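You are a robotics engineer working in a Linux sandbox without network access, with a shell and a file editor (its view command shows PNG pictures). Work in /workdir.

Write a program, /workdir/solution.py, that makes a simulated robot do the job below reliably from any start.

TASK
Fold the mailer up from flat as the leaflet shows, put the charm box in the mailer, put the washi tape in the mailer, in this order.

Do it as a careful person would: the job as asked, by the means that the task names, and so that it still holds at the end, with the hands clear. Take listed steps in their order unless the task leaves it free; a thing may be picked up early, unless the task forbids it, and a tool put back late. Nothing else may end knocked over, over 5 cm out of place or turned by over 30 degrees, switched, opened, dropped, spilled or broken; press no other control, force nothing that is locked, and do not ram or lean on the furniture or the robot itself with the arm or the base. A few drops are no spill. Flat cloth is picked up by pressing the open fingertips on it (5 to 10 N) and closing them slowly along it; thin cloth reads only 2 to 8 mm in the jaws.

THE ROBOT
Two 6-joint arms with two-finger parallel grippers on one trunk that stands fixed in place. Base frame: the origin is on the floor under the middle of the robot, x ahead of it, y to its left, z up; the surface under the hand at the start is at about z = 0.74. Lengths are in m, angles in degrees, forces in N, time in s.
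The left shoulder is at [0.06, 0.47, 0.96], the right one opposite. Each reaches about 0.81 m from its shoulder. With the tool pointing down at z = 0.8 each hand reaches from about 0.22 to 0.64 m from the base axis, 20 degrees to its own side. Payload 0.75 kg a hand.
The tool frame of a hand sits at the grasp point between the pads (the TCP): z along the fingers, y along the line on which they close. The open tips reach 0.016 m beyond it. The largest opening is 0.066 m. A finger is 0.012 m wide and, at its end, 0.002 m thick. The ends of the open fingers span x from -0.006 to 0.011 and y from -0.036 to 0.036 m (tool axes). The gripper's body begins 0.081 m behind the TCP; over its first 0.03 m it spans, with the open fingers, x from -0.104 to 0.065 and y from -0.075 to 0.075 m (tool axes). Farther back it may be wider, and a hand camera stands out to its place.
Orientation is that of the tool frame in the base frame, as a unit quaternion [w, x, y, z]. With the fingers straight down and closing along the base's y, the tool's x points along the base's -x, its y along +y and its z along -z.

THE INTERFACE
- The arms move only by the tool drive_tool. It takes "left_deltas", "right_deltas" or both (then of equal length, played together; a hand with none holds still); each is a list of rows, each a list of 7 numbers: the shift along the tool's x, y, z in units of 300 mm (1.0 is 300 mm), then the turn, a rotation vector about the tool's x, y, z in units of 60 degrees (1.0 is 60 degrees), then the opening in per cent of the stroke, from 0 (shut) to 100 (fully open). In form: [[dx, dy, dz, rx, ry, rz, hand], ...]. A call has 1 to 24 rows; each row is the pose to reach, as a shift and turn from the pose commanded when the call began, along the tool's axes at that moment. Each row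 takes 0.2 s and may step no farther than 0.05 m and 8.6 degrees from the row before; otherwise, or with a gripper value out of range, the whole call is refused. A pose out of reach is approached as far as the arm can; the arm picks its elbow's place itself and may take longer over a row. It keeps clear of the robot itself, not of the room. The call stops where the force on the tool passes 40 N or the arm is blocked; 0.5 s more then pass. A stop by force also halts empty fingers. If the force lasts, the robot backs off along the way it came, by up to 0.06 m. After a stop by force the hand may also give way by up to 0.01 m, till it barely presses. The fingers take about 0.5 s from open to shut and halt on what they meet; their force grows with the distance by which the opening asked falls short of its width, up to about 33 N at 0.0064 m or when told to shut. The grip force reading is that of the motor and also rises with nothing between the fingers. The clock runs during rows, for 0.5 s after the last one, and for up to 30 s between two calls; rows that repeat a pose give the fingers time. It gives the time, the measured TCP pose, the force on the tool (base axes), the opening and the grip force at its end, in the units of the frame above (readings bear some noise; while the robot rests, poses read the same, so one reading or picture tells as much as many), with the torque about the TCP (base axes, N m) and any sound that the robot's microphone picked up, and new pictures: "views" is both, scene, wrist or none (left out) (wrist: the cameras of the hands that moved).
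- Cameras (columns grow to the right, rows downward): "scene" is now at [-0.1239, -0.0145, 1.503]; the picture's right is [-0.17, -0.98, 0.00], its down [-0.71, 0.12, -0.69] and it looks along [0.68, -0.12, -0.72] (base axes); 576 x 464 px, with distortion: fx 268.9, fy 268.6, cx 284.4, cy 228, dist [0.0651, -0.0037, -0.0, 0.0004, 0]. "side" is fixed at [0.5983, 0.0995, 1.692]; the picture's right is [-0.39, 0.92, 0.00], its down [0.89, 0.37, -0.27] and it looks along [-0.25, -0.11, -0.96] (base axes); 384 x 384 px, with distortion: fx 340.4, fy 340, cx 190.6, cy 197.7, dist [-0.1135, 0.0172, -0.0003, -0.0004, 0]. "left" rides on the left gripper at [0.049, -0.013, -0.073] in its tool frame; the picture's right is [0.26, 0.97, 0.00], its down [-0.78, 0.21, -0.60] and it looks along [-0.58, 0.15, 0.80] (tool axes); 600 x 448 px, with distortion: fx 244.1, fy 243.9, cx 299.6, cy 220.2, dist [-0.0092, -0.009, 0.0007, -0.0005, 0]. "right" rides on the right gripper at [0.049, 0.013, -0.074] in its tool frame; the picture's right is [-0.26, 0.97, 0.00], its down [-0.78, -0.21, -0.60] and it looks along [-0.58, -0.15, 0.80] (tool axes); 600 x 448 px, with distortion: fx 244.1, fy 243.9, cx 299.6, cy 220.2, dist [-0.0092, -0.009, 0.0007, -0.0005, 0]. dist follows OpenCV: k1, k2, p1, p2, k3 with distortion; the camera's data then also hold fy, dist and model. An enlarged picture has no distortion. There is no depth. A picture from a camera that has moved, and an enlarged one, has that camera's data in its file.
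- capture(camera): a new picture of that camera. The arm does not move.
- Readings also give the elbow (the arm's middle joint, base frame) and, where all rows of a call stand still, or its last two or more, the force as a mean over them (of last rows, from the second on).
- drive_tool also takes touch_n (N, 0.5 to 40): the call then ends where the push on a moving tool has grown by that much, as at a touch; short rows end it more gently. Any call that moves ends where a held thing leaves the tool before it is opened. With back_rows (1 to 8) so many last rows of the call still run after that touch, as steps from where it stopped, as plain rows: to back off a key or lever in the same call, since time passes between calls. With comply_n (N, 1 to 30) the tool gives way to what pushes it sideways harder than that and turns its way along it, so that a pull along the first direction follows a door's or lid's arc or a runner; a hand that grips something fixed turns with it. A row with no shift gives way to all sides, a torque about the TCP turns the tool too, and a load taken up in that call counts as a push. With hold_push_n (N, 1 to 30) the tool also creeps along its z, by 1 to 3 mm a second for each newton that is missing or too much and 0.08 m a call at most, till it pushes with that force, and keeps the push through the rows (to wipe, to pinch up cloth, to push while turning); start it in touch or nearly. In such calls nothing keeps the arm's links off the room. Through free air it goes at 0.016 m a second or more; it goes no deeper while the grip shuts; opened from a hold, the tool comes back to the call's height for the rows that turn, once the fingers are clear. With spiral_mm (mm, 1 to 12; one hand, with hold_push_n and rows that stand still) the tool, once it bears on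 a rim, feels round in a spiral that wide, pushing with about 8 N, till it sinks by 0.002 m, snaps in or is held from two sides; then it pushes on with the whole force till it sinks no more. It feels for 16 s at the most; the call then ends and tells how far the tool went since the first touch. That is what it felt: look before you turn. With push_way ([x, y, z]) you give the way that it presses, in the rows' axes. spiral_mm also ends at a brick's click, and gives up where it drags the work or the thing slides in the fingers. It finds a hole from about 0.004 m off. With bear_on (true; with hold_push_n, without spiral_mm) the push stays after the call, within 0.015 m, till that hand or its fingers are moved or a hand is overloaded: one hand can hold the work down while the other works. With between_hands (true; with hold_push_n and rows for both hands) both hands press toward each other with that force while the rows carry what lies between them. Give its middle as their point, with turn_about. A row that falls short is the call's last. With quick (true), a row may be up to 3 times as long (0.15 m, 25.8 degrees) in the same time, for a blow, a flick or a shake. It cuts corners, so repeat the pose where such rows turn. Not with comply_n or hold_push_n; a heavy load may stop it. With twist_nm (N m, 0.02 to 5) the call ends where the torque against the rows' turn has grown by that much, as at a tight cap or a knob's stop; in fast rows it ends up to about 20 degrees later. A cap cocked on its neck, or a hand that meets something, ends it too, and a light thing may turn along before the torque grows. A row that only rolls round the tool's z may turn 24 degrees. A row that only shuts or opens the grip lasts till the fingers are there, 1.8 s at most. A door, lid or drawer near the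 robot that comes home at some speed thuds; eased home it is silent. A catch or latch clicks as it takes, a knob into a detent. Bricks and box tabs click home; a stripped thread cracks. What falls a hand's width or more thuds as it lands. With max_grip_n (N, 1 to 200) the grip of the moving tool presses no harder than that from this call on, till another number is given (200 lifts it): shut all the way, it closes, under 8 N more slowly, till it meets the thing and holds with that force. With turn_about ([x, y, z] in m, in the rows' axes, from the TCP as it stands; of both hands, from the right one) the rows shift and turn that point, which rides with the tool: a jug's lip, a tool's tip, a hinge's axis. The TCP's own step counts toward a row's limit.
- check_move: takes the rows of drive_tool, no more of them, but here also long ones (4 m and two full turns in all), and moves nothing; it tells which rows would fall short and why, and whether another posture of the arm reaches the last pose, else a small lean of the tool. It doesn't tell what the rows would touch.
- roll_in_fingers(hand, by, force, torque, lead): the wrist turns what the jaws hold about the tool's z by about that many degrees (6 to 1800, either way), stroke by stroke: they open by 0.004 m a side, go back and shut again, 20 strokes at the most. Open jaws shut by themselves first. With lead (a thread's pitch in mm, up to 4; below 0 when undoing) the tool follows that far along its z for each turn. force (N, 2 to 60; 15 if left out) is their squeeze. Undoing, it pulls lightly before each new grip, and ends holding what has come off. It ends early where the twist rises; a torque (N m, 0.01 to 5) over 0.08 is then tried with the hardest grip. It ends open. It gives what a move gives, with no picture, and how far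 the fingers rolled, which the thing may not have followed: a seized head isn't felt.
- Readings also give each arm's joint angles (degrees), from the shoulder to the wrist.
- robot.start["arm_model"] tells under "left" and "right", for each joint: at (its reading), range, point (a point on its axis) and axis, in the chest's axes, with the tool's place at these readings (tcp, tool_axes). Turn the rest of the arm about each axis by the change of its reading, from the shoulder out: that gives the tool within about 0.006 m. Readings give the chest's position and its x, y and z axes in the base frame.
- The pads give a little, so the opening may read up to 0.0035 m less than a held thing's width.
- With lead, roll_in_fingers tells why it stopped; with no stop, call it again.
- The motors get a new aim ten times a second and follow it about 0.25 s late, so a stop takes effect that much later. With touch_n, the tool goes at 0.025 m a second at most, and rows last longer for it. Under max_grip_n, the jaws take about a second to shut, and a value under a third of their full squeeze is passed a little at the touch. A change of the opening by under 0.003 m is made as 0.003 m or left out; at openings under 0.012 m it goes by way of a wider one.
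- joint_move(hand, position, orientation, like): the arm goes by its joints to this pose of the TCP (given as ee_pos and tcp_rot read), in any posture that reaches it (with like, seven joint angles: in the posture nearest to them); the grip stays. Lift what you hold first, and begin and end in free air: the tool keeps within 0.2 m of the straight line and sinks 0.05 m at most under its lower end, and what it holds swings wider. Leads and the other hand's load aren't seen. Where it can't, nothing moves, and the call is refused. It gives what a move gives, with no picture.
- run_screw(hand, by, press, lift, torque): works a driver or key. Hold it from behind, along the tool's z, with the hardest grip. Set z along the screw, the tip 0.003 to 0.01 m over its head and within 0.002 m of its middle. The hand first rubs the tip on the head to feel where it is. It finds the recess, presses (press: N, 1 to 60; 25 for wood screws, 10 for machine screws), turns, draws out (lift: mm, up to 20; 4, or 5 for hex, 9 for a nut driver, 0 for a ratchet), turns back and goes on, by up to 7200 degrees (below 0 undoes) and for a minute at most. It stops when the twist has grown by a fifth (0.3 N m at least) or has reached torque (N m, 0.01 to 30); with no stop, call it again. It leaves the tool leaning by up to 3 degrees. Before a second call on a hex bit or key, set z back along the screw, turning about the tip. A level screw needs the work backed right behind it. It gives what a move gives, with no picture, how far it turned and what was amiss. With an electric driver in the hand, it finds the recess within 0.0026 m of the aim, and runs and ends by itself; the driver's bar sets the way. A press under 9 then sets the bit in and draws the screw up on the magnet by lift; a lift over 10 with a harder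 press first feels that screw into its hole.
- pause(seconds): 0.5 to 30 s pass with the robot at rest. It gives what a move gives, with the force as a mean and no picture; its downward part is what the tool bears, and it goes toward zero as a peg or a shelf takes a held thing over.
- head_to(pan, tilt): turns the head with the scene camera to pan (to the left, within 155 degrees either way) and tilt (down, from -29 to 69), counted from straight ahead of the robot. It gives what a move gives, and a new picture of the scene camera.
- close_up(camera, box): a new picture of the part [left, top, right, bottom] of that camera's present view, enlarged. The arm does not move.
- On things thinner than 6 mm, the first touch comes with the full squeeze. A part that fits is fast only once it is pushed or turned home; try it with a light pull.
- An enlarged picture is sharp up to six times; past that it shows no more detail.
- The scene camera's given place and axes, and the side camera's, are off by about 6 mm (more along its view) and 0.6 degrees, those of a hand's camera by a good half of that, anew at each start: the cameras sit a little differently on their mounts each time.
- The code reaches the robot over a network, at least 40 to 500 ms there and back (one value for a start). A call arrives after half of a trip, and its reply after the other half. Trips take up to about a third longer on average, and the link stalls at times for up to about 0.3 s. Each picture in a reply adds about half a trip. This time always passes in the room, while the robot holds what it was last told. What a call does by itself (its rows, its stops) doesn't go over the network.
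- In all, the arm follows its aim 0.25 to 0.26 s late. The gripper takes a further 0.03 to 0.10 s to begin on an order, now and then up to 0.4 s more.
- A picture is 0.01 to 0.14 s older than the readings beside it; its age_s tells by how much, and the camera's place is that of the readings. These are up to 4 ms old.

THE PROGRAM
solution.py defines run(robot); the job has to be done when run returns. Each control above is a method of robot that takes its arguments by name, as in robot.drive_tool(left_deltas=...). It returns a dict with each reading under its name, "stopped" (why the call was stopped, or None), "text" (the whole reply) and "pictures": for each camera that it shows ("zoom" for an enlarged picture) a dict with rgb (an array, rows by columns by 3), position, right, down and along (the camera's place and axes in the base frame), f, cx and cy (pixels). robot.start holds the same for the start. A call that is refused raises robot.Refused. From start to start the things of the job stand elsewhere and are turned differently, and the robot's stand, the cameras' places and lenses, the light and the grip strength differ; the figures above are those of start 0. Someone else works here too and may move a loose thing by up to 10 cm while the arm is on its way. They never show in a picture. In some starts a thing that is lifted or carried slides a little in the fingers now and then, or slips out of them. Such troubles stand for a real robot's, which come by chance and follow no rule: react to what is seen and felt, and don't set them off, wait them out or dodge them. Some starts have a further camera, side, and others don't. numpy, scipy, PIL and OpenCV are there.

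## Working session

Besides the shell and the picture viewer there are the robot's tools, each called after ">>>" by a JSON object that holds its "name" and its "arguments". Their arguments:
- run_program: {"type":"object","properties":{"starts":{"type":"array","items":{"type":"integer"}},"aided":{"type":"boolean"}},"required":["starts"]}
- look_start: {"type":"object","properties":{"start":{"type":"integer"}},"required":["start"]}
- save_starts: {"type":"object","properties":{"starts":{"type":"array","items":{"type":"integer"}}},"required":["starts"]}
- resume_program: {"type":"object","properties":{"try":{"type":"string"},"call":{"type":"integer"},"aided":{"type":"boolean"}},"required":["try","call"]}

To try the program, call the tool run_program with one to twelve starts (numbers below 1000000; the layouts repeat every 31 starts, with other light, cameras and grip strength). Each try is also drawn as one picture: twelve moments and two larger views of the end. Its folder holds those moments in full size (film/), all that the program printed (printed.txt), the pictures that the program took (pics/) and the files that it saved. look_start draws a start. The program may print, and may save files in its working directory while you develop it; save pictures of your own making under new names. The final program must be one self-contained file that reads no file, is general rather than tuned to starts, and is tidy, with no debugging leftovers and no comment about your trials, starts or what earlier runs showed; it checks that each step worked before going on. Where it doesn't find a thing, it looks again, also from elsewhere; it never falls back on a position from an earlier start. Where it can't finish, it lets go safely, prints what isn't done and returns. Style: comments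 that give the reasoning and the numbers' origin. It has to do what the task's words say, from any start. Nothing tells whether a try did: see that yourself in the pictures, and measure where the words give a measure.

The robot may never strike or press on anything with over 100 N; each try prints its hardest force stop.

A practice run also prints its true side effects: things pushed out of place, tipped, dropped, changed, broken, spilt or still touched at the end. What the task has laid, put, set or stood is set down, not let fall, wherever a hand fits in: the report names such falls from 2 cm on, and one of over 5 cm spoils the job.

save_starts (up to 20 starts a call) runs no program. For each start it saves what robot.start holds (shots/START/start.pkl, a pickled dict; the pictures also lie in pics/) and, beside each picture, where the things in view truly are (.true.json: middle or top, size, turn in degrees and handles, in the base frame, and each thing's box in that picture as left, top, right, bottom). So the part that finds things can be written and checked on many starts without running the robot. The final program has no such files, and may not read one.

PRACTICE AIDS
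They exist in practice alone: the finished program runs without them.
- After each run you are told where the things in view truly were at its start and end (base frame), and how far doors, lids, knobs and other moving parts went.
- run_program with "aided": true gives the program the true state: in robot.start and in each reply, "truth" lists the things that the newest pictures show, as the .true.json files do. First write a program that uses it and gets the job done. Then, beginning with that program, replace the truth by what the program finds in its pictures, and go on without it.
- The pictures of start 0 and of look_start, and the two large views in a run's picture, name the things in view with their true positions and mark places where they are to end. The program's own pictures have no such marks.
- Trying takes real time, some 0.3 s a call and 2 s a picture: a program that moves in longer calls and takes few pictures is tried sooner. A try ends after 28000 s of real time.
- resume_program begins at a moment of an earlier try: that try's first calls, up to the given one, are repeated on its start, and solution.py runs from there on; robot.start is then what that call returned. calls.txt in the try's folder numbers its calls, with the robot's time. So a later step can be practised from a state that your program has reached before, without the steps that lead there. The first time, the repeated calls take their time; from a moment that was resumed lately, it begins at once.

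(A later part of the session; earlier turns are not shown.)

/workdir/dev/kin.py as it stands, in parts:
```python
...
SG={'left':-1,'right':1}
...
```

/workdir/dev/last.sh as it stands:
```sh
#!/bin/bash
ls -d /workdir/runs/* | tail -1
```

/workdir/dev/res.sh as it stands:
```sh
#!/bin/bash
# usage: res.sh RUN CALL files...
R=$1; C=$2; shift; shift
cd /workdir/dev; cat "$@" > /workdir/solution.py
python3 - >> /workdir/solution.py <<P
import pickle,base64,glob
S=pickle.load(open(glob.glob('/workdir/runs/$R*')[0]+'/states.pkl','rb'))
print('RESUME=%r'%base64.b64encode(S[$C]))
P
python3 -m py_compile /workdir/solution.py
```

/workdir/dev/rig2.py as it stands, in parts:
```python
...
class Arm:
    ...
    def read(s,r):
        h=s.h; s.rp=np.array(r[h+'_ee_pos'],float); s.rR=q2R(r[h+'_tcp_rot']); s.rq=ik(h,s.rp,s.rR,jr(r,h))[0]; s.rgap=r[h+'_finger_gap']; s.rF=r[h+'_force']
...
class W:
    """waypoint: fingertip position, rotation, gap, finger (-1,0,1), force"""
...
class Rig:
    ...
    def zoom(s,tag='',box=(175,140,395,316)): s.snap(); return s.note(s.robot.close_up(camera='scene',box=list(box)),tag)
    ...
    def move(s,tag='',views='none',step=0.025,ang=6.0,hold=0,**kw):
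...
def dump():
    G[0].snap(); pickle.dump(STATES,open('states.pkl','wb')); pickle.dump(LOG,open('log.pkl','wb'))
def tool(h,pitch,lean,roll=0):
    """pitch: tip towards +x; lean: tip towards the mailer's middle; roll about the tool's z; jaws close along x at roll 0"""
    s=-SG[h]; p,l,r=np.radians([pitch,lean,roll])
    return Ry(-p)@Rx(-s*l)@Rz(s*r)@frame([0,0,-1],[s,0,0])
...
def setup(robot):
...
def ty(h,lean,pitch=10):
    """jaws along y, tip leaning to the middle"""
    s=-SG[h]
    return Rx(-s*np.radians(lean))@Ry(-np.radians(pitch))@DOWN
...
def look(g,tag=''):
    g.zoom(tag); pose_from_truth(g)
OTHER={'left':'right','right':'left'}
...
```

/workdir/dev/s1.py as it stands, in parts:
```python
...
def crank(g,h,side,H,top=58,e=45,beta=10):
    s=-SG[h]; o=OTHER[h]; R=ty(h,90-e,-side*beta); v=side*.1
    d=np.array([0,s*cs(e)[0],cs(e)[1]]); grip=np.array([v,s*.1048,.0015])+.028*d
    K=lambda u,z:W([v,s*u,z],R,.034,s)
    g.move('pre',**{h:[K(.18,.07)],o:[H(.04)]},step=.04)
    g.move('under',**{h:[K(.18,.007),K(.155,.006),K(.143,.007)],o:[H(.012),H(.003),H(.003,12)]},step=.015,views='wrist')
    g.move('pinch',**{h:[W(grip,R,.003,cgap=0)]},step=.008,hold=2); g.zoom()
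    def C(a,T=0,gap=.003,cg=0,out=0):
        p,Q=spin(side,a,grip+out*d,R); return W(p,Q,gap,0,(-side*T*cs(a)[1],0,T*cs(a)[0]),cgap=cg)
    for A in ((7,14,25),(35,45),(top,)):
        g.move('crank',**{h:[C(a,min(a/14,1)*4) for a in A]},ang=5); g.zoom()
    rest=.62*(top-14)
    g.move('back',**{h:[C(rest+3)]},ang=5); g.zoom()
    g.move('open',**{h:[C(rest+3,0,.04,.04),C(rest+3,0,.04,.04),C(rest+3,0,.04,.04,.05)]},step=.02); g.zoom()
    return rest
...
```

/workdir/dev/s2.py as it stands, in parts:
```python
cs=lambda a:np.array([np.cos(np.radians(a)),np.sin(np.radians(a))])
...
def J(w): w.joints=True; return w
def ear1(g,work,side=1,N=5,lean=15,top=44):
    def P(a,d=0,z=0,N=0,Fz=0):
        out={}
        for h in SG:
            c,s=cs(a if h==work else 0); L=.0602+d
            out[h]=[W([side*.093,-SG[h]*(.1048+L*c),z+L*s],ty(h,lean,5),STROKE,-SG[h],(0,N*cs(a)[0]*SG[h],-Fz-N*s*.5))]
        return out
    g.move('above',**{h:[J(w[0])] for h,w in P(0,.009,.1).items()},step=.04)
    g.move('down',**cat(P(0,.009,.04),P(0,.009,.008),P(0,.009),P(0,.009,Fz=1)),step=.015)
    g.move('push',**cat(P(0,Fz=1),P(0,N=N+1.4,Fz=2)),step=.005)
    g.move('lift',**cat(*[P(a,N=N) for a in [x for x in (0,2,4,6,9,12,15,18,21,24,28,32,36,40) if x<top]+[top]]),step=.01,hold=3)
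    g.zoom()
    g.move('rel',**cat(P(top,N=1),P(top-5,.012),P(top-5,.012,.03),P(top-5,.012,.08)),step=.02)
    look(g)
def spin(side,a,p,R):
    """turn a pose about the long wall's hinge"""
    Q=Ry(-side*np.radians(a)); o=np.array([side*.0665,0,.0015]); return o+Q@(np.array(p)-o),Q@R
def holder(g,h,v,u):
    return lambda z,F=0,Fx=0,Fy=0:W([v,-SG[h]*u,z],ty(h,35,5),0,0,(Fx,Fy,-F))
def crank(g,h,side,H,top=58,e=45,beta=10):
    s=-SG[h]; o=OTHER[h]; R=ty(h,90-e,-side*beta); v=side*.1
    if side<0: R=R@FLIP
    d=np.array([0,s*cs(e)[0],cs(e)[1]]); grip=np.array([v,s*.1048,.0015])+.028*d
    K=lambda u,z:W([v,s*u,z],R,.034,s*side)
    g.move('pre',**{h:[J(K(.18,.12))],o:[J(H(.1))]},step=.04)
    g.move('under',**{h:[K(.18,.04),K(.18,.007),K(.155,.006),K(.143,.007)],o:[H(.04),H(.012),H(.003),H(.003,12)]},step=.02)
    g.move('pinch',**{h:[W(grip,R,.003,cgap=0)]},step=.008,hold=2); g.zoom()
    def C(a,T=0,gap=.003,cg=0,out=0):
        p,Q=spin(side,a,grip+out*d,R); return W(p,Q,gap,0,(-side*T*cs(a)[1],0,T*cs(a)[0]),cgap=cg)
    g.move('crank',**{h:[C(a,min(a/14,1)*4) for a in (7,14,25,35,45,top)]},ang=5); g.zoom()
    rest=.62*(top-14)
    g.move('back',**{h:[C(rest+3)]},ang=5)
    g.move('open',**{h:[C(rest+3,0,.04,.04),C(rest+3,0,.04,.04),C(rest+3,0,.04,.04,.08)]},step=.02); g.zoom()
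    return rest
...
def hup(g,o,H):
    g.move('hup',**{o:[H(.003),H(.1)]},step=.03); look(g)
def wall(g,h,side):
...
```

>>> {"name": "run_program", "arguments": {"starts": [2], "aided": true}}

```text
start 2: the program ran to its end; ended at 171 s after 95 calls; force stops 1, the hardest at 44 N; side effects: none; picture: runs/032_start2/film.png
truly, at the start (base frame, m): mailer middle [0.482, -0.019, 0.741], turned -91.0 degrees; charm box middle [0.616, 0.357, 0.753], turned 58.0 degrees; mailer inside top [0.486, -0.019, 0.743], turned -91.0 degrees; washi tape middle [0.471, -0.331, 0.75], turned 118.0 degrees; mailer right front ear middle [0.382, -0.151, 0.741], turned to 0.0 degrees (shut 90.0, open 0.0); mailer right outer wall middle [0.479, -0.159, 0.741], turned to 0.0 degrees (shut 90.0, open 0.0); mailer right wall top middle [0.478, -0.193, 0.741], turned to 0.0 degrees (shut 90.0, open 0.0); mailer front wall middle [0.384, -0.016, 0.741], turned to 0.0 degrees (shut 90.0, open 0.0); mailer right inner wall middle [0.477, -0.228, 0.741], turned to 0.0 degrees (shut 90.0, open 0.0); mailer right back ear middle [0.576, -0.156, 0.741], turned to 0.0 degrees (shut 90.0, open 0.0); sequin pot middle [0.58, -0.33, 0.759], turned -90.0 degrees; mailer left front ear middle [0.389, 0.119, 0.741], turned to 0.0 degrees (shut 90.0, open 0.0); mailer back wall middle [0.581, -0.021, 0.741], turned to 0.0 degrees (shut 90.0, open 0.0)
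truly, at the end (base frame, m): mailer middle [0.423, 0.005, 0.742], turned -83.0 degrees; charm box middle [0.616, 0.357, 0.753], turned 58.0 degrees; mailer inside top [0.427, 0.005, 0.743], turned -83.0 degrees; washi tape middle [0.471, -0.331, 0.75], turned 118.0 degrees; mailer back wall middle [0.492, 0.013, 0.773], turned to 85.6 degrees (shut 90.0, open 0.0); mailer front wall middle [0.326, -0.007, 0.742], turned to 0.0 degrees (shut 90.0, open 0.0); mailer right back ear middle [0.521, -0.116, 0.771], turned to -25.5 degrees (shut 90.0, open 0.0); mailer right outer wall middle [0.441, -0.134, 0.742], turned to 0.3 degrees (shut 90.0, open 0.0); mailer left front ear middle [0.31, 0.127, 0.742], turned to -1.0 degrees (shut 90.0, open 0.0); mailer right wall top middle [0.445, -0.169, 0.742], turned to 0.9 degrees (shut 90.0, open 0.0); mailer left outer wall middle [0.406, 0.144, 0.742], turned to -0.0 degrees (shut 90.0, open 0.0); mailer right front ear middle [0.344, -0.141, 0.742], turned to 0.7 degrees (shut 90.0, open 0.0); mailer right inner wall middle [0.449, -0.203, 0.743], turned to 1.1 degrees (shut 90.0, open 0.0); mailer left wall top middle [0.401, 0.178, 0.743], turned to 0.8 degrees (shut 90.0, open 0.0); mailer left back ear middle [0.488, 0.146, 0.772], turned to -25.5 degrees (shut 90.0, open 0.0); mailer left inner wall middle [0.397, 0.212, 0.743], turned to 0.1 degrees (shut 90.0, open 0.0)
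truly, parts that move: mailer right front ear turns from 90 (shut) to 0 (open) degrees: 0 at the start, -2.3 to 0.7 on the way, 0.7 at the end; mailer right outer wall turns from 90 (shut) to 0 (open) degrees: 0 at the start, 0 to 4.5 on the way, 0.3 at the end; mailer right wall top turns from 90 (shut) to 0 (open) degrees: 0 at the start, 0 to 1.9 on the way, 0.9 at the end; mailer front wall turns from 90 (shut) to 0 (open) degrees: 0 at the start, -0.5 to 0.2 on the way, 0 at the end; mailer right inner wall turns from 90 (shut) to 0 (open) degrees: 0 at the start, 0 to 1.6 on the way, 1.1 at the end; mailer right back ear turns from 90 (shut) to 0 (open) degrees: 0 at the start, -37.2 to 0.5 on the way, -25.5 at the end; mailer left front ear turns from 90 (shut) to 0 (open) degrees: 0 at the start, -23.9 to 0 on the way, -1 at the end; mailer back wall turns from 90 (shut) to 0 (open) degrees: 0 at the start, -0.1 to 149.8 on the way, 85.6 at the end
```

```bash
cd /workdir; tail -n +14 $(dev/last.sh)/log.txt | grep -v ' over r\| above \| down ' | cut -c1-150
```

```text
#9 rel r t=17.5 tip=[  -2 -151    5] err=[-2 -1  1] rot=0.4 F=[2.4, 1.3, -3.6] gap=0.0/23 q1=36 q4=27 
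#10 up l t=18.8 tip=[ -2 152  39] err=[-2  2 -1] rot=0.3 F=[-0.1, -0.3, -2.5] gap=0.0/23 q1=21 q4=19 
#10 up r t=18.8 tip=[  -1 -151   39] err=[-1 -1 -1] rot=0.2 F=[2.8, 1.5, -3.5] gap=0.0/23 q1=32 q4=30 
   #11  truth [0.414, 0.011, 0.742] -83.0 0 
mailer [0.414  0.0112 0.74  ] 6.899667434583195
#12 away l t=20.8 tip=[ -3 201 140] err=[-3  1  0] rot=0.2 F=[-0.2, -0.1, -3.3] gap=0.0/23 q1=6 q4=38 
#12 away r t=20.8 tip=[  -1 -201  143] err=[-1 -1  3] rot=0.2 F=[1.6, 0.8, -2.2] gap=0.0/23 q1=16 q4=44 
   #13  truth [0.414, 0.011, 0.742] -83.0 0 
mailer [0.414  0.0113 0.74  ] 6.932603378802266
#16 push l t=29.9 tip=[ 94 168   0] err=[1 3 0] rot=1.7 F=[-6.7, 13.7, 6.1] gap=66.1/0 q1=42 q4=42 
#16 push r t=29.9 tip=[  95 -166    1] err=[ 2 -1  1] rot=2.4 F=[1.5, -10.0, 2.4] gap=66.1/0 q1=53 q4=51 
#17 lift l t=34.4 tip=[ 95 147  45] err=[ 2 -1  3] rot=1.7 F=[-0.3, 4.4, -1.2] gap=66.1/0 q1=39 q4=48 
#17 lift r t=34.4 tip=[  96 -167    0] err=[ 3 -2  0] rot=2.0 F=[-3.4, -7.6, 0.3] gap=66.1/0 q1=53 q4=51 
   #18  truth [0.415, 0.012, 0.742] -82.0 0 LBE=48
#19 rel l t=37.2 tip=[ 96 162 125] err=[3 1 0] rot=0.2 F=[0.2, -0.7, -3.8] gap=66.1/0 q1=31 q4=59 
#19 rel r t=37.2 tip=[  94 -177   77] err=[ 1  0 -3] rot=0.4 F=[0.3, -0.3, -2.4] gap=65.7/0 q1=45 q4=60 
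   #20  truth [0.416, 0.012, 0.742] -82.0 0 LBE=21
mailer [0.416  0.0121 0.74  ] 7.492984978867877
#21 pre l t=40.2 tip=[101 182 120] err=[1 2 0] rot=0.4 F=[2.1, -0.4, 1.2] gap=33.8/0 q1=33 q4=65 
#21 pre r t=40.2 tip=[-15 -51  99] err=[ 0 -1 -1] rot=0.2 F=[5.6, 5.0, -1.9] gap=0.0/22 q1=32 q4=37 
#22 under l t=43.3 tip=[102 144   7] err=[2 1 0] rot=0.3 F=[-6.4, 2.6, 2.8] gap=33.8/0 q1=48 q4=56 
#22 under r t=43.3 tip=[-14 -49   2] err=[ 1  1 -1] rot=1.7 F=[-2.7, -3.3, 16.8] gap=0.0/22 q1=44 q4=29 
#23 pinch l t=44.8 tip=[103 128  22] err=[3 3 1] rot=0.3 F=[-7.6, 5.5, 8.0] gap=1.9/29 q1=48 q4=56 
   #24  truth [0.416, 0.012, 0.741] -83.0 0 LBE=43
#25 crank l t=49.1 tip=[ 68 129  38] err=[ 1  4 -2] rot=0.2 F=[1.0, 5.1, 3.6] gap=1.9/29 q1=35 q4=39 
   #26  truth [0.418, 0.011, 0.741] -84.0 0 BW=56 LBE=46
#27 back l t=51.8 tip=[ 90 128  35] err=[5 3 0] rot=1.0 F=[-5.0, 3.4, 3.0] gap=1.9/29 q1=36 q4=30 
#28 open l t=54.1 tip=[ 57 181  85] err=[1 0 0] rot=0.2 F=[3.7, -1.7, -4.1] gap=39.9/0 q1=22 q4=33 
   #29  truth [0.418, 0.011, 0.741] -84.0 0 BW=26 LBE=23
#30 unbend l t=58.5 tip=[ 78 152  88] err=[ 1  1 -1] rot=0.1 F=[-5.9, 4.6, 1.1] gap=0.0/23 q1=31 q4=54 
#31 unbend l t=60.8 tip=[ 84 154   8] err=[-2  0 -2] rot=0.5 F=[-6.7, 3.4, 2.1] gap=0.0/23 q1=41 q4=44 
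   #32  truth [0.418, 0.011, 0.741] -84.0 0 BW=25 LBE=-1
#33 up l t=63.3 tip=[ 85 152  98] err=[ 4 -2 -2] rot=0.5 F=[-0.7, 1.9, -2.6] gap=0.0/22 q1=31 q4=56 
   #34  truth [0.418, 0.011, 0.741] -84.0 0 BW=25 LBE=9
#35 pre l t=68.5 tip=[141  39  12] err=[ 1 -1  2] rot=0.2 F=[2.5, -1.5, 2.6] gap=44.5/0 q1=65 q4=71 
#36 raise l t=71.4 tip=[74 46 48] err=[ 4  6 -4] rot=1.7 F=[11.0, -1.9, -4.1] gap=45.2/2 q1=43 q4=47 
#36 raise r t=71.4 tip=[-13 -50   2] err=[ 2  0 -1] rot=2.4 F=[-2.8, -4.6, 21.0] gap=0.0/23 q1=44 q4=29 
   #37  truth [0.418, 0.011, 0.741] -84.0 0 BW=89 LBE=9
#38 over l t=73.7 tip=[63 48 48] err=[ 5  8 -3] rot=2.0 F=[12.1, -3.5, -2.9] gap=45.6/3 q1=41 q4=45 
   #39  truth [0.417, 0.012, 0.742] -83.0 0 BW=102 LBE=9
#40 over l t=75.7 tip=[54 48 46] err=[ 4  8 -2] rot=2.0 F=[10.7, -1.3, -1.3] gap=45.6/4 q1=40 q4=44 
   #41  truth [0.417, 0.012, 0.742] -83.0 0 BW=113 LBE=8 LOW=-2 LWT=2
#42 over l t=77.8 tip=[38 46 40] err=[-3  6 -4] rot=2.1 F=[6.5, 1.1, -0.2] gap=45.2/2 q1=40 q4=42 
   #43  truth [0.417, 0.012, 0.741] -83.0 0 BW=132 LWT=1 RFE=1
#44 over l t=80.0 tip=[35 46 38] err=[3 6 0] rot=1.2 F=[8.4, -0.6, 3.0] gap=45.2/2 q1=39 q4=40 
   #45  truth [0.417, 0.012, 0.741] -83.0 0 BW=136 LBE=-3 LWT=1 RBE=-3 RFE=1
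#46 over l t=82.0 tip=[32 45 34] err=[6 5 2] rot=1.1 F=[4.8, 2.8, 12.6] gap=45.2/1 q1=39 q4=39 
   #47  truth [0.417, 0.012, 0.741] -83.0 0 BW=144 LBE=-20 LWT=1 RBE=-18 RFE=1
#48 over l t=84.0 tip=[31 45 29] err=[8 5 4] rot=1.0 F=[2.9, 3.1, 18.6] gap=44.8/1 q1=40 q4=38 
   #49  truth [0.417, 0.012, 0.741] -83.0 0 BW=150 LBE=-38 LWT=1 RBE=-37 RFE=1
#50 off l t=87.6 tip=[ 89  39 107] err=[-2 -1 -1] rot=0.4 F=[-0.5, 0.3, -4.3] gap=44.5/0 q1=40 q4=56 
#50 off r t=87.6 tip=[-14 -49   2] err=[ 1  1 -1] rot=2.2 F=[-1.6, -1.3, 14.0] gap=0.0/23 q1=44 q4=29 
   #51  truth [0.417, 0.012, 0.741] -83.0 0 BW=86 LBE=-26 LWT=1 RBE=-26 RFE=1
#52 hup r t=90.5 tip=[-16 -47 100] err=[-1  3  0] rot=0.3 F=[-0.6, -0.4, -4.0] gap=0.0/22 q1=32 q4=37 
   #53  truth [0.417, 0.012, 0.741] -83.0 0 BW=86 LBE=-26 LWT=1 RBE=-26 RFE=1
mailer [0.417  0.0124 0.74  ] 7.397730021661294
#56 push l t=99.6 tip=[-94 167   0] err=[-1  2  0] rot=0.7 F=[-6.2, 16.1, 10.6] gap=66.1/2 q1=26 q4=23 
#56 push r t=99.6 tip=[ -92 -169    0] err=[ 1 -4  0] rot=1.8 F=[-4.2, -17.7, 10.9] gap=66.1/0 q1=29 q4=25 
#57 lift l t=104.1 tip=[-89 160  36] err=[ 4 12 -6] rot=1.9 F=[-3.0, 14.2, -1.6] gap=66.1/2 q1=22 q4=31 
#57 lift r t=104.1 tip=[ -90 -170    0] err=[ 3 -5  0] rot=1.6 F=[-3.0, -12.1, 6.0] gap=66.1/0 q1=29 q4=25 
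   #58  truth [0.424, 0.005, 0.772] -83.0 11 BW=86 LBE=-26 LFE=-24 LWT=1 RBE=-26 RFE=-2 RIW=2 ROW=4 RWT=2
#59 rel l t=107.0 tip=[-92 161 124] err=[ 1  0 -1] rot=0.6 F=[-0.2, -0.3, -5.1] gap=65.7/0 q1=11 q4=45 
#59 rel r t=107.0 tip=[ -91 -178   80] err=[ 2 -1  0] rot=0.4 F=[-0.1, 0.1, -4.0] gap=66.1/0 q1=18 q4=37 
   #60  truth [0.422, 0.003, 0.743] -83.0 1 BW=86 LBE=-26 LFE=-2 LOW=-1 LWT=1 RBE=-26 RIW=1 RWT=1
mailer [0.422  0.0034 0.74  ] 7.397730021661302
#62 pre l t=115.6 tip=[-100  180  120] err=[0 0 0] rot=0.7 F=[3.6, -3.6, -2.1] gap=33.4/0 q1=1 q4=21 
#62 pre r t=115.6 tip=[ 14 -50 100] err=[-1  0  0] rot=0.4 F=[-4.6, -3.4, 0.9] gap=0.0/23 q1=36 q4=42 
    ["left hand out of reach, approached as far as the arm can: row 6 (row 6: the arm would meet the robot's body; short by 0.004 m and 0.0 degrees)"]
#63 under l t=117.9 tip=[-91 180  22] err=[ 9 37 15] rot=3.0 F=[6.8, -2.5, -2.7] gap=33.4/0 q1=23 q4=36 stopped in row 7 (left hand): the force on the
#63 under r t=117.9 tip=[ 12 -53  12] err=[-3 -3  9] rot=1.0 F=[3.1, 2.6, -4.3] gap=0.0/22 q1=45 q4=34 stopped in row 7 (left hand): the force on the 
#64 pinch l t=120.4 tip=[-89 129  31] err=[11  4 10] rot=1.7 F=[3.3, 10.6, 14.2] gap=0.0/23 q1=26 q4=31 
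   #65  truth [0.422, 0.003, 0.743] -83.0 1 BW=86 LBE=-26 LFE=-2 LOW=-1 LWT=1 RBE=-26 RIW=1 RWT=1
UNREACHABLE crank left [ 24.  41. 102.  76.  68. 191.]
#66 crank l t=124.7 tip=[-66 118  52] err=[ 2 -7 12] rot=17.3 F=[-4.7, 1.7, 2.5] gap=0.0/22 q1=40 q4=67 
   #67  truth [0.422, 0.003, 0.743] -83.0 1 BW=86 LBE=-26 LFE=-2 LOW=-1 LWT=1 RBE=-26 RIW=1 RWT=1
UNREACHABLE back left [ 30.  32. 115.  82.  51. 174.]
#68 back l t=127.5 tip=[-93 122  41] err=[-7 -3  6] rot=1.7 F=[4.3, -2.2, -3.8] gap=0.0/22 q1=29 q4=43 
#69 open l t=129.8 tip=[-64 177  89] err=[-7 -5  5] rot=1.4 F=[4.0, -2.4, -3.4] gap=39.9/0 q1=20 q4=50 
   #70  truth [0.422, 0.003, 0.743] -83.0 1 BW=86 LBE=-26 LFE=-2 LOW=-1 LWT=1 RBE=-26 RIW=1 RWT=1
#72 unbend l t=137.7 tip=[-85 147  97] err=[-8 -4  8] rot=1.5 F=[-0.2, 0.6, -3.8] gap=0.0/23 q1=16 q4=43 
#73 unbend l t=140.0 tip=[-94 153  12] err=[-8 -2  1] rot=1.5 F=[1.5, 0.3, 1.9] gap=0.0/23 q1=26 q4=29 
   #74  truth [0.422, 0.003, 0.743] -83.0 1 BW=86 LBE=-26 LFE=-2 LOW=-1 LWT=1 RBE=-26 RIW=1 RWT=1
#75 up l t=142.4 tip=[-89 152 106] err=[-8 -2  6] rot=1.6 F=[-0.5, 0.2, -3.9] gap=0.0/23 q1=14 q4=45 
   #76  truth [0.422, 0.003, 0.743] -83.0 1 BW=86 LBE=-26 LFE=-2 LOW=-1 LWT=1 RBE=-26 RIW=1 RWT=1
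#77 pre l t=147.9 tip=[-151   39   13] err=[-11  -1   4] rot=1.8 F=[0.8, -0.4, 0.9] gap=44.8/0 q1=32 q4=14 
#78 raise l t=151.4 tip=[-68  38  58] err=[ 1 -2  7] rot=2.5 F=[-5.1, 3.7, 1.3] gap=44.8/0 q1=33 q4=34 
#78 raise r t=151.4 tip=[ 14 -56   3] err=[-1 -6  0] rot=3.4 F=[-0.5, -1.2, 7.2] gap=0.0/22 q1=46 q4=33 
   #79  truth [0.422, 0.003, 0.741] -83.0 0 BW=86 LBE=-26 LWT=1 RBE=-26 RFE=1 RIW=1 RWT=1
#80 over l t=153.6 tip=[-56  40  56] err=[2 0 5] rot=2.3 F=[-5.7, 4.8, 0.5] gap=44.8/0 q1=34 q4=36 
   #81  truth [0.422, 0.003, 0.741] -83.0 0 BW=86 LBE=-26 LWT=1 RBE=-26 RFE=1 RIW=1 RWT=1
#82 over l t=155.7 tip=[-44  41  51] err=[5 1 2] rot=2.8 F=[-4.4, 4.4, 1.1] gap=44.8/0 q1=36 q4=36 
   #83  truth [0.422, 0.003, 0.741] -83.0 0 BW=86 LBE=-26 LWT=1 RBE=-26 RFE=1 RIW=1 RWT=1
#84 over l t=157.8 tip=[-37  43  44] err=[ 4  3 -1] rot=2.8 F=[-4.8, 4.1, 1.6] gap=44.8/0 q1=37 q4=37 
   #85  truth [0.421, 0.003, 0.741] -83.0 0 BW=86 LBE=-26 LWT=1 RBE=-26 RFE=1 RIW=1 RWT=1
#86 over l t=159.9 tip=[-32  43  35] err=[ 0  3 -3] rot=2.6 F=[-5.3, 4.6, 2.2] gap=44.8/0 q1=39 q4=37 
   #87  truth [0.421, 0.003, 0.741] -83.0 0 BW=86 LBE=-26 LWT=1 RBE=-26 RFE=1 RIW=1 RWT=1
#88 over l t=162.0 tip=[-29  46  26] err=[-3  6 -5] rot=3.3 F=[-3.8, 2.6, 1.7] gap=44.8/0 q1=40 q4=37 
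   #89  truth [0.421, 0.003, 0.741] -83.0 0 BW=86 LBE=-26 LWT=1 RBE=-26 RFE=1 RIW=1 RWT=1
#90 over l t=164.1 tip=[-28  46  16] err=[-5  6 -8] rot=3.7 F=[-4.5, 3.6, 1.9] gap=44.8/0 q1=42 q4=37 
   #91  truth [0.421, 0.003, 0.741] -83.0 0 BW=86 LBE=-26 LWT=1 RBE=-26 RFE=1 RIW=1 RWT=1
#92 off l t=167.5 tip=[-103   38  115] err=[-12  -2   6] rot=1.4 F=[-0.2, 0.2, -3.6] gap=44.8/0 q1=25 q4=42 
#92 off r t=167.5 tip=[ 15 -55   3] err=[ 0 -5  0] rot=3.0 F=[-0.7, -1.1, 4.1] gap=0.0/22 q1=46 q4=33 
   #93  truth [0.423, 0.005, 0.741] -83.0 0 BW=86 LBE=-26 LWT=1 RBE=-26 RFE=1 RIW=1 RWT=1
#94 hup r t=170.3 tip=[ 20 -46 122] err=[ 5  4 22] rot=2.3 F=[-0.9, -0.2, -3.7] gap=0.0/23 q1=34 q4=42 
   #95  truth [0.423, 0.005, 0.742] -83.0 0 BW=86 LBE=-26 LFE=-1 LWT=1 RBE=-26 RFE=1 RIW=1 RWT=1
mailer [0.4232 0.0048 0.74  ] 7.090329377307566
```

```bash
cd /workdir/dev; python3 - <<'E'
s=open('s2.py').read()
i=s.index('def ear1'); j=s.index('def spin')
s=s[:i]+'''def ear1(g,h,side=1,N=5.5,lean=25,top=44):
    o=OTHER[h]; s=-SG[h]; H=holder(g,o,side*.093,0.01)
    def P(a,d=0,z=0,N=0,Fz=0):
        c,n=cs(a); L=.0602+d
        return W([side*.093,s*(.1048+L*c),z+L*n],ty(h,lean,0),.034,s,(0,-s*N*c,-Fz-N*n*.5))
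    g.move('above',**{h:[J(P(0,.009,.1))],o:[J(H(.1))]},step=.04)
    g.move('down',**{h:[P(0,.009,.04),P(0,.009,.008),P(0,.009),P(0,.009,Fz=1)],o:[H(.04),H(.011),H(.003),H(.003,14)]},step=.02)
    g.move('push',**{h:[P(0,Fz=1),P(0,N=N+1,Fz=2)],o:[H(.003,14),H(.003,14,0,s*N*.5)]},step=.005)
    A=[x for x in (0,2,4,6,9,12,15,18,21,24,28,32,36,40) if x<top]+[top]
    g.move('lift',**{h:[P(a,N=N*min(1,1.3-a/top)) for a in A],o:[H(.003,14,0,s*N*.5*min(1,1.3-a/top)) for a in A]},step=.01,hold=1)
    g.zoom()
    g.move('rel',**{h:[P(top-10,.012),P(top-10,.012,.02),P(top-10,.012,.08)],o:[H(.003,10),H(.003),H(.1)]},step=.025)
    look(g)
'''+s[j:]
s=s.replace("""R=ty(h,90-e,-side*beta); v=side*.1
    if side<0: R=R@FLIP
""","""R=ty(h,90-e,-10 if side>0 else 20); v=side*.1
""").replace("R,.034,s*side)","R,.034,s)")
open('s2.py','w').write(s)
E
cat > e24.py <<'E'
def run(robot):
    g=setup(robot)
    try:
        wall(g,'left',-1)
    finally: dump()
E
./res.sh 032 53 kin.py rig2.py s2.py e24.py
```

```text
(no output)
```

>>> {"name": "resume_program", "arguments": {"try": "032_start2", "call": 53, "aided": true}}

```text
start 2: the program ran to its end; ended at 164 s after 40 calls; force stops 0; side effects: none; picture: runs/033_start2/film.png
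truly, at the start (base frame, m): mailer middle [0.482, -0.019, 0.741], turned -91.0 degrees; charm box middle [0.616, 0.357, 0.753], turned 58.0 degrees; mailer inside top [0.486, -0.019, 0.743], turned -91.0 degrees; washi tape middle [0.471, -0.331, 0.75], turned 118.0 degrees; mailer right front ear middle [0.382, -0.151, 0.741], turned to 0.0 degrees (shut 90.0, open 0.0); mailer right outer wall middle [0.479, -0.159, 0.741], turned to 0.0 degrees (shut 90.0, open 0.0); mailer right wall top middle [0.478, -0.193, 0.741], turned to 0.0 degrees (shut 90.0, open 0.0); mailer front wall middle [0.384, -0.016, 0.741], turned to 0.0 degrees (shut 90.0, open 0.0); mailer right inner wall middle [0.477, -0.228, 0.741], turned to 0.0 degrees (shut 90.0, open 0.0); mailer right back ear middle [0.576, -0.156, 0.741], turned to 0.0 degrees (shut 90.0, open 0.0); sequin pot middle [0.58, -0.33, 0.759], turned -90.0 degrees; mailer left front ear middle [0.389, 0.119, 0.741], turned to 0.0 degrees (shut 90.0, open 0.0); mailer back wall middle [0.581, -0.021, 0.741], turned to 0.0 degrees (shut 90.0, open 0.0)
truly, at the end (base frame, m): mailer middle [0.426, 0.009, 0.741], turned -84.0 degrees; charm box middle [0.616, 0.357, 0.753], turned 58.0 degrees; mailer inside top [0.43, 0.009, 0.743], turned -84.0 degrees; washi tape middle [0.471, -0.331, 0.75], turned 118.0 degrees; mailer front wall middle [0.355, 0.002, 0.773], turned to 80.6 degrees (shut 90.0, open 0.0); mailer back wall middle [0.495, 0.016, 0.773], turned to 85.7 degrees (shut 90.0, open 0.0); mailer left front ear middle [0.34, 0.136, 0.771], turned to -3.1 degrees (shut 90.0, open 0.0); mailer right back ear middle [0.521, -0.114, 0.771], turned to -25.5 degrees (shut 90.0, open 0.0); mailer right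 outer wall middle [0.44, -0.13, 0.742], turned to 0.0 degrees (shut 90.0, open 0.0); mailer right front ear middle [0.364, -0.132, 0.771], turned to -9.5 degrees (shut 90.0, open 0.0); mailer right wall top middle [0.444, -0.165, 0.742], turned to 0.2 degrees (shut 90.0, open 0.0); mailer left outer wall middle [0.412, 0.148, 0.742], turned to 0.0 degrees (shut 90.0, open 0.0); mailer right inner wall middle [0.448, -0.199, 0.742], turned to -0.0 degrees (shut 90.0, open 0.0); mailer left wall top middle [0.408, 0.183, 0.742], turned to 1.1 degrees (shut 90.0, open 0.0); mailer left back ear middle [0.494, 0.149, 0.771], turned to -25.5 degrees (shut 90.0, open 0.0); mailer left inner wall middle [0.405, 0.217, 0.742], turned to -0.0 degrees (shut 90.0, open 0.0)
truly, parts that move: mailer right front ear turns from 90 (shut) to 0 (open) degrees: 0 at the start, -24.4 to 0.7 on the way, -9.5 at the end; mailer right outer wall turns from 90 (shut) to 0 (open) degrees: 0 at the start, 0 to 0.6 on the way, 0 at the end; mailer right wall top turns from 90 (shut) to 0 (open) degrees: 0 at the start, 0 to 0.2 on the way, 0.2 at the end; mailer front wall turns from 90 (shut) to 0 (open) degrees: 0 at the start, 0 to 145.8 on the way, 80.6 at the end; mailer right inner wall turns from 90 (shut) to 0 (open) degrees: 0 at the start, 0 to 0 on the way, -0 at the end; mailer right back ear turns from 90 (shut) to 0 (open) degrees: 0 at the start, -37.2 to 0.5 on the way, -25.5 at the end; mailer left front ear turns from 90 (shut) to 0 (open) degrees: 0 at the start, -25.6 to 48.6 on the way, -3.1 at the end; mailer back wall turns from 90 (shut) to 0 (open) degrees: 0 at the start, -0.1 to 149.8 on the way, 85.7 at the end
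```

```bash
cd /workdir; cat $(dev/last.sh)/log.txt | grep -v ' over r\| above \| down ' | cut -c1-150
```

```text
#56 push l t=99.6 tip=[-94 172  -1] err=[-1  7 -1] rot=1.5 F=[-8.7, 24.1, 15.4] gap=36.1/8 q1=25 q4=20 
#56 push r t=99.6 tip=[-93 -10   2] err=[ 0  0 -1] rot=1.7 F=[-1.7, -9.3, 21.1] gap=0.0/23 q1=39 q4=20 
#57 lift l t=103.7 tip=[-94 151  45] err=[-1  2  3] rot=0.6 F=[-6.0, 9.1, 4.8] gap=34.2/2 q1=19 q4=25 
#57 lift r t=103.7 tip=[-93 -10   2] err=[ 0  0 -1] rot=1.6 F=[-1.6, -5.3, 19.3] gap=0.0/23 q1=39 q4=21 
   #58  truth [0.418, 0.012, 0.742] -83.0 0 BW=86 LBE=-26 LFE=49 LWT=1 RBE=-26 RFE=1
#59 rel l t=107.0 tip=[-92 164 120] err=[ 1 -1  0] rot=0.2 F=[-1.1, 0.6, -4.2] gap=33.4/0 q1=7 q4=37 
#59 rel r t=107.0 tip=[-94  -8 100] err=[-1  2  0] rot=0.3 F=[-1.2, -0.7, -3.6] gap=0.0/22 q1=27 q4=29 
   #60  truth [0.419, 0.013, 0.741] -83.0 0 BW=86 LBE=-26 LFE=22 LWT=1 RBE=-26 RFE=1
mailer [0.4188 0.0132 0.74  ] 7.090329377307557
#61 pre l t=112.3 tip=[-99 179 121] err=[ 1 -1  1] rot=0.3 F=[3.9, -2.5, -1.9] gap=33.4/0 q1=-2 q4=15 
#61 pre r t=112.3 tip=[ 14 -50 101] err=[-1  0  1] rot=0.4 F=[-5.9, -4.0, 1.7] gap=0.0/23 q1=36 q4=41 
UNREACHABLE under left [  52.   28.  139.  181.   38. -110.]
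#62 under l t=115.4 tip=[-110  139    4] err=[-10  -4  -3] rot=5.6 F=[-2.2, 3.3, 2.2] gap=33.4/1 q1=28 q4=38 
#62 under r t=115.4 tip=[ 16 -52   2] err=[ 1 -2 -1] rot=1.8 F=[-1.9, -0.6, 14.1] gap=0.0/22 q1=47 q4=33 
UNREACHABLE pinch left [  52.   26.  138.  182.   37. -110.]
#63 pinch l t=116.9 tip=[-111  127   15] err=[-11   3  -6] rot=5.7 F=[-4.8, 9.5, -0.3] gap=2.7/29 q1=28 q4=36 
   #64  truth [0.419, 0.011, 0.741] -82.0 0 BW=86 LBE=-26 LFE=46 LWT=1 RBE=-26 RFE=1
#65 crank l t=121.5 tip=[-67 120  45] err=[ 1 -5  4] rot=1.0 F=[-10.7, 4.5, 5.9] gap=1.9/29 q1=35 q4=57 
   #66  truth [0.425, 0.008, 0.741] -83.0 0 BW=86 FW=57 LBE=-26 LFE=44 LWT=1 RBE=-26
#67 back l t=124.3 tip=[-86 124  34] err=[-1  0 -1] rot=0.2 F=[5.8, -5.0, -7.8] gap=1.9/29 q1=26 q4=32 
#68 open l t=126.6 tip=[-59 181  85] err=[-2  0  0] rot=0.2 F=[3.6, -3.1, -3.1] gap=39.9/0 q1=15 q4=38 
   #69  truth [0.426, 0.008, 0.741] -84.0 0 BW=86 FW=27 LBE=-26 LFE=23 LWT=1 RBE=-26
#70 unbend l t=130.3 tip=[-76 153  88] err=[ 1  2 -1] rot=0.4 F=[-3.0, 3.8, 1.2] gap=0.0/23 q1=16 q4=43 
#71 unbend l t=132.7 tip=[-84 155  10] err=[3 0 0] rot=0.8 F=[1.9, 0.1, 3.9] gap=0.0/22 q1=26 q4=29 
   #72  truth [0.426, 0.008, 0.741] -84.0 0 BW=86 FW=13 LBE=-26 LFE=-1 LWT=1 RBE=-26
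#73 up l t=135.1 tip=[-81 154 101] err=[0 0 1] rot=0.4 F=[-0.1, -0.5, -2.9] gap=0.0/23 q1=13 q4=44 
   #74  truth [0.426, 0.008, 0.741] -84.0 0 BW=86 FW=20 LBE=-26 LFE=9 LWT=1 RBE=-26
#75 pre l t=140.8 tip=[-141   39   10] err=[-1 -1  1] rot=0.2 F=[1.0, -0.3, 2.7] gap=45.6/0 q1=32 q4=13 
#76 raise l t=143.7 tip=[-75  35  52] err=[-5 -5  1] rot=1.8 F=[-7.8, 2.2, 2.0] gap=46.0/2 q1=33 q4=33 
#76 raise r t=143.7 tip=[ 21 -56   2] err=[ 6 -6 -1] rot=1.9 F=[4.9, 2.1, 16.7] gap=0.0/22 q1=47 q4=33 
   #77  truth [0.426, 0.008, 0.741] -84.0 0 BW=86 FW=74 LBE=-26 LFE=9 LWT=1 RBE=-26
#78 over l t=146.0 tip=[-61  37  50] err=[-3 -3 -1] rot=1.6 F=[-9.2, 3.1, 3.0] gap=46.0/2 q1=34 q4=35 
   #79  truth [0.426, 0.008, 0.741] -84.0 0 BW=86 FW=88 LBE=-26 LFE=9 LWT=1 RBE=-26
#80 over l t=148.1 tip=[-51  38  47] err=[-2 -2 -1] rot=2.1 F=[-8.9, 1.7, 3.0] gap=46.4/2 q1=35 q4=36 
   #81  truth [0.426, 0.008, 0.741] -84.0 0 BW=86 FW=99 LBE=-26 LFE=9 LWT=1 RBE=-26
#82 over l t=150.2 tip=[-45  38  44] err=[-4 -2 -1] rot=2.1 F=[-10.6, 2.1, 7.2] gap=46.4/3 q1=36 q4=36 
   #83  truth [0.426, 0.008, 0.742] -84.0 0 BW=86 FW=108 LBE=-26 LFE=8 LOW=-1 LWT=1 RBE=-26
#84 over l t=152.2 tip=[-36  38  35] err=[-4 -2 -3] rot=2.1 F=[-9.2, 2.5, 4.8] gap=46.0/2 q1=38 q4=37 
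   #85  truth [0.426, 0.008, 0.741] -84.0 0 BW=86 FW=124 LBE=-26 LFE=1 LWT=1 RBE=-26
#86 over l t=154.3 tip=[-30  38  30] err=[-4 -2 -2] rot=2.3 F=[-9.3, 1.7, 9.2] gap=46.4/2 q1=39 q4=38 
   #87  truth [0.426, 0.008, 0.741] -84.0 0 BW=86 FW=137 LBE=-26 LFE=-4 LWT=1 RBE=-26 RFE=-4
#88 over l t=156.4 tip=[-26  38  26] err=[-4 -2  1] rot=2.4 F=[-10.2, 6.0, 16.7] gap=46.4/3 q1=40 q4=38 
   #89  truth [0.426, 0.008, 0.741] -84.0 0 BW=86 FW=146 LBE=-26 LFE=-26 LWT=1 RBE=-26 RFE=-24
#90 off l t=159.8 tip=[-91  41 109] err=[0 1 0] rot=0.2 F=[0.6, 0.3, -3.0] gap=45.6/0 q1=25 q4=41 
#90 off r t=159.8 tip=[ 21 -56   2] err=[ 6 -6 -1] rot=2.1 F=[2.1, 0.1, 16.2] gap=0.0/23 q1=47 q4=33 
   #91  truth [0.426, 0.008, 0.741] -84.0 0 BW=86 FW=81 LBE=-26 LFE=-3 LWT=1 RBE=-26 RFE=-10
#92 hup r t=162.8 tip=[ 19 -54  97] err=[ 4 -4 -3] rot=0.6 F=[0.3, -0.3, -3.8] gap=0.0/23 q1=37 q4=41 
   #93  truth [0.426, 0.009, 0.741] -84.0 0 BW=86 FW=81 LBE=-26 LFE=-3 LWT=1 RBE=-26 RFE=-10
mailer [0.426 0.009 0.74 ] 5.880740979431399
```

```bash
cd /workdir/dev; cat > s3.py <<'E'
def holder2(g,h,v,u,lean):
    return lambda z,F=0,Fx=0,Fy=0:W([v,-SG[h]*u,z],ty(h,lean,5),0,0,(Fx,Fy,-F))
def hon(g,o,H,F=14):
    g.move('hold',**{o:[J(H(.11)),H(.04),H(.011),H(.003),H(.003,F)]},step=.03)
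def tuck(g,h,side,lean=30,z0=.014):
    s=-SG[h]; R=tool(h,0,lean)
    def P(v,u,z,gap,f,F=(0,0,0),cgap=None): return W([side*v,s*u,z],R,gap,f*side*s,F,cgap)
    def E(e,gap,f,d=.038,T=1.5):
        c,n=cs(e); u=.1048+d*c+.0015*n+.0048*np.clip(e/15,-1,1); v=.0665-d*n+.0015*c
        return P(v,u,z0,gap,f,(-side*T*c,-s*T*n,0))
    g.move('pre',**{h:[J(P(.115,.14,.1,STROKE,1)),P(.115,.14,z0,STROKE,1)]},step=.03)
    g.move('swing',**{h:[E(-30,STROKE,1,T=0),E(0,.055,1),E(25,.045,1),E(50,.045,1),E(75,.045,1),E(95,.045,1),E(115,.045,1)]},step=.015); g.zoom()
    g.move('back',**{h:[E(90,.045,1,T=0),E(55,.045,1,T=0),P(.04,.155,.085,STROKE,1),P(.028,.155,.085,STROKE,-1),P(.028,.155,z0,STROKE,-1)]},step=.025); g.zoom()
    g.move('fold',**{h:[E(70,STROKE,-1,.042,0),E(95,STROKE,-1,.042),E(120,.055,-1,.042),E(140,.04,-1,.042),E(155,.028,-1,.042)]},step=.015); g.zoom()
    g.move('pinch',**{h:[P(.0635,.07,z0,.008,0,cgap=0)]},step=.015,hold=2); g.zoom()
    g.move('open',**{h:[P(.0635,.07,z0,.008,0,cgap=.03),E(140,.04,-1,.042,0),E(115,STROKE,-1,.042,0),E(85,STROKE,-1,.042,0),P(.025,.125,.1,STROKE,-1)]},step=.02); g.zoom()
E
cat > e25.py <<'E'
def run(robot):
    g=setup(robot)
    try:
        for h in ('left','right'):
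            o=OTHER[h]; H=holder2(g,o,0,.06,10)
            g.move('park',**{h:[J(W([0,-SG[h]*.2,.13],tool(h,0,30)))]},step=.04)
            hon(g,o,H)
            tuck(g,h,1); tuck(g,h,-1)
            hup(g,o,H)
    finally: dump()
E
./res.sh 033 93 kin.py rig2.py s2.py s3.py e25.py
```

```text
(no output)
```

>>> {"name": "resume_program", "arguments": {"try": "033_start2", "call": 40, "aided": true}}

```text
start 2: the program ran to its end; ended at 173 s after 53 calls; force stops 1, the hardest at 46 N; side effects: none; picture: runs/034_start2/film.png
truly, at the start (base frame, m): mailer middle [0.482, -0.019, 0.741], turned -91.0 degrees; charm box middle [0.616, 0.357, 0.753], turned 58.0 degrees; mailer inside top [0.486, -0.019, 0.743], turned -91.0 degrees; washi tape middle [0.471, -0.331, 0.75], turned 118.0 degrees; mailer right front ear middle [0.382, -0.151, 0.741], turned to 0.0 degrees (shut 90.0, open 0.0); mailer right outer wall middle [0.479, -0.159, 0.741], turned to 0.0 degrees (shut 90.0, open 0.0); mailer right wall top middle [0.478, -0.193, 0.741], turned to 0.0 degrees (shut 90.0, open 0.0); mailer front wall middle [0.384, -0.016, 0.741], turned to 0.0 degrees (shut 90.0, open 0.0); mailer right inner wall middle [0.477, -0.228, 0.741], turned to 0.0 degrees (shut 90.0, open 0.0); mailer right back ear middle [0.576, -0.156, 0.741], turned to 0.0 degrees (shut 90.0, open 0.0); sequin pot middle [0.58, -0.33, 0.759], turned -90.0 degrees; mailer left front ear middle [0.389, 0.119, 0.741], turned to 0.0 degrees (shut 90.0, open 0.0); mailer back wall middle [0.581, -0.021, 0.741], turned to 0.0 degrees (shut 90.0, open 0.0)
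truly, at the end (base frame, m): mailer middle [0.428, -0.017, 0.741], turned -95.0 degrees; charm box middle [0.616, 0.357, 0.753], turned 58.0 degrees; mailer inside top [0.432, -0.017, 0.743], turned -95.0 degrees; washi tape middle [0.471, -0.331, 0.75], turned 118.0 degrees; mailer left back ear middle [0.496, 0.101, 0.779], turned to 52.1 degrees (shut 90.0, open 0.0); mailer right front ear middle [0.321, -0.144, 0.742], turned to 0.6 degrees (shut 90.0, open 0.0); mailer right outer wall middle [0.417, -0.157, 0.742], turned to 0.1 degrees (shut 90.0, open 0.0); mailer back wall middle [0.508, -0.024, 0.77], turned to 64.7 degrees (shut 90.0, open 0.0); mailer right wall top middle [0.414, -0.191, 0.742], turned to 0.1 degrees (shut 90.0, open 0.0); mailer right back ear middle [0.472, -0.124, 0.782], turned to 92.8 degrees (shut 90.0, open 0.0); mailer left outer wall middle [0.44, 0.122, 0.742], turned to 0.1 degrees (shut 90.0, open 0.0); mailer right inner wall middle [0.411, -0.226, 0.742], turned to -0.0 degrees (shut 90.0, open 0.0); mailer front wall middle [0.331, -0.009, 0.742], turned to 0.3 degrees (shut 90.0, open 0.0); mailer left wall top middle [0.443, 0.157, 0.742], turned to 0.5 degrees (shut 90.0, open 0.0); mailer left front ear middle [0.343, 0.125, 0.742], turned to 0.1 degrees (shut 90.0, open 0.0); mailer left inner wall middle [0.445, 0.191, 0.742], turned to -0.0 degrees (shut 90.0, open 0.0)
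truly, parts that move: mailer right front ear turns from 90 (shut) to 0 (open) degrees: 0 at the start, 0 to 0.7 on the way, 0.6 at the end; mailer right outer wall turns from 90 (shut) to 0 (open) degrees: 0 at the start, 0 to 0.6 on the way, 0.1 at the end; mailer right wall top turns from 90 (shut) to 0 (open) degrees: 0 at the start, 0 to 0.2 on the way, 0.1 at the end; mailer front wall turns from 90 (shut) to 0 (open) degrees: 0 at the start, 0 to 0.4 on the way, 0.3 at the end; mailer right inner wall turns from 90 (shut) to 0 (open) degrees: 0 at the start, 0 to 0 on the way, -0 at the end; mailer right back ear turns from 90 (shut) to 0 (open) degrees: 0 at the start, -0.8 to 172 on the way, 92.8 at the end; mailer left front ear turns from 90 (shut) to 0 (open) degrees: 0 at the start, 0 to 0.2 on the way, 0.1 at the end; mailer back wall turns from 90 (shut) to 0 (open) degrees: 0 at the start, -0.1 to 113.2 on the way, 64.7 at the end
```

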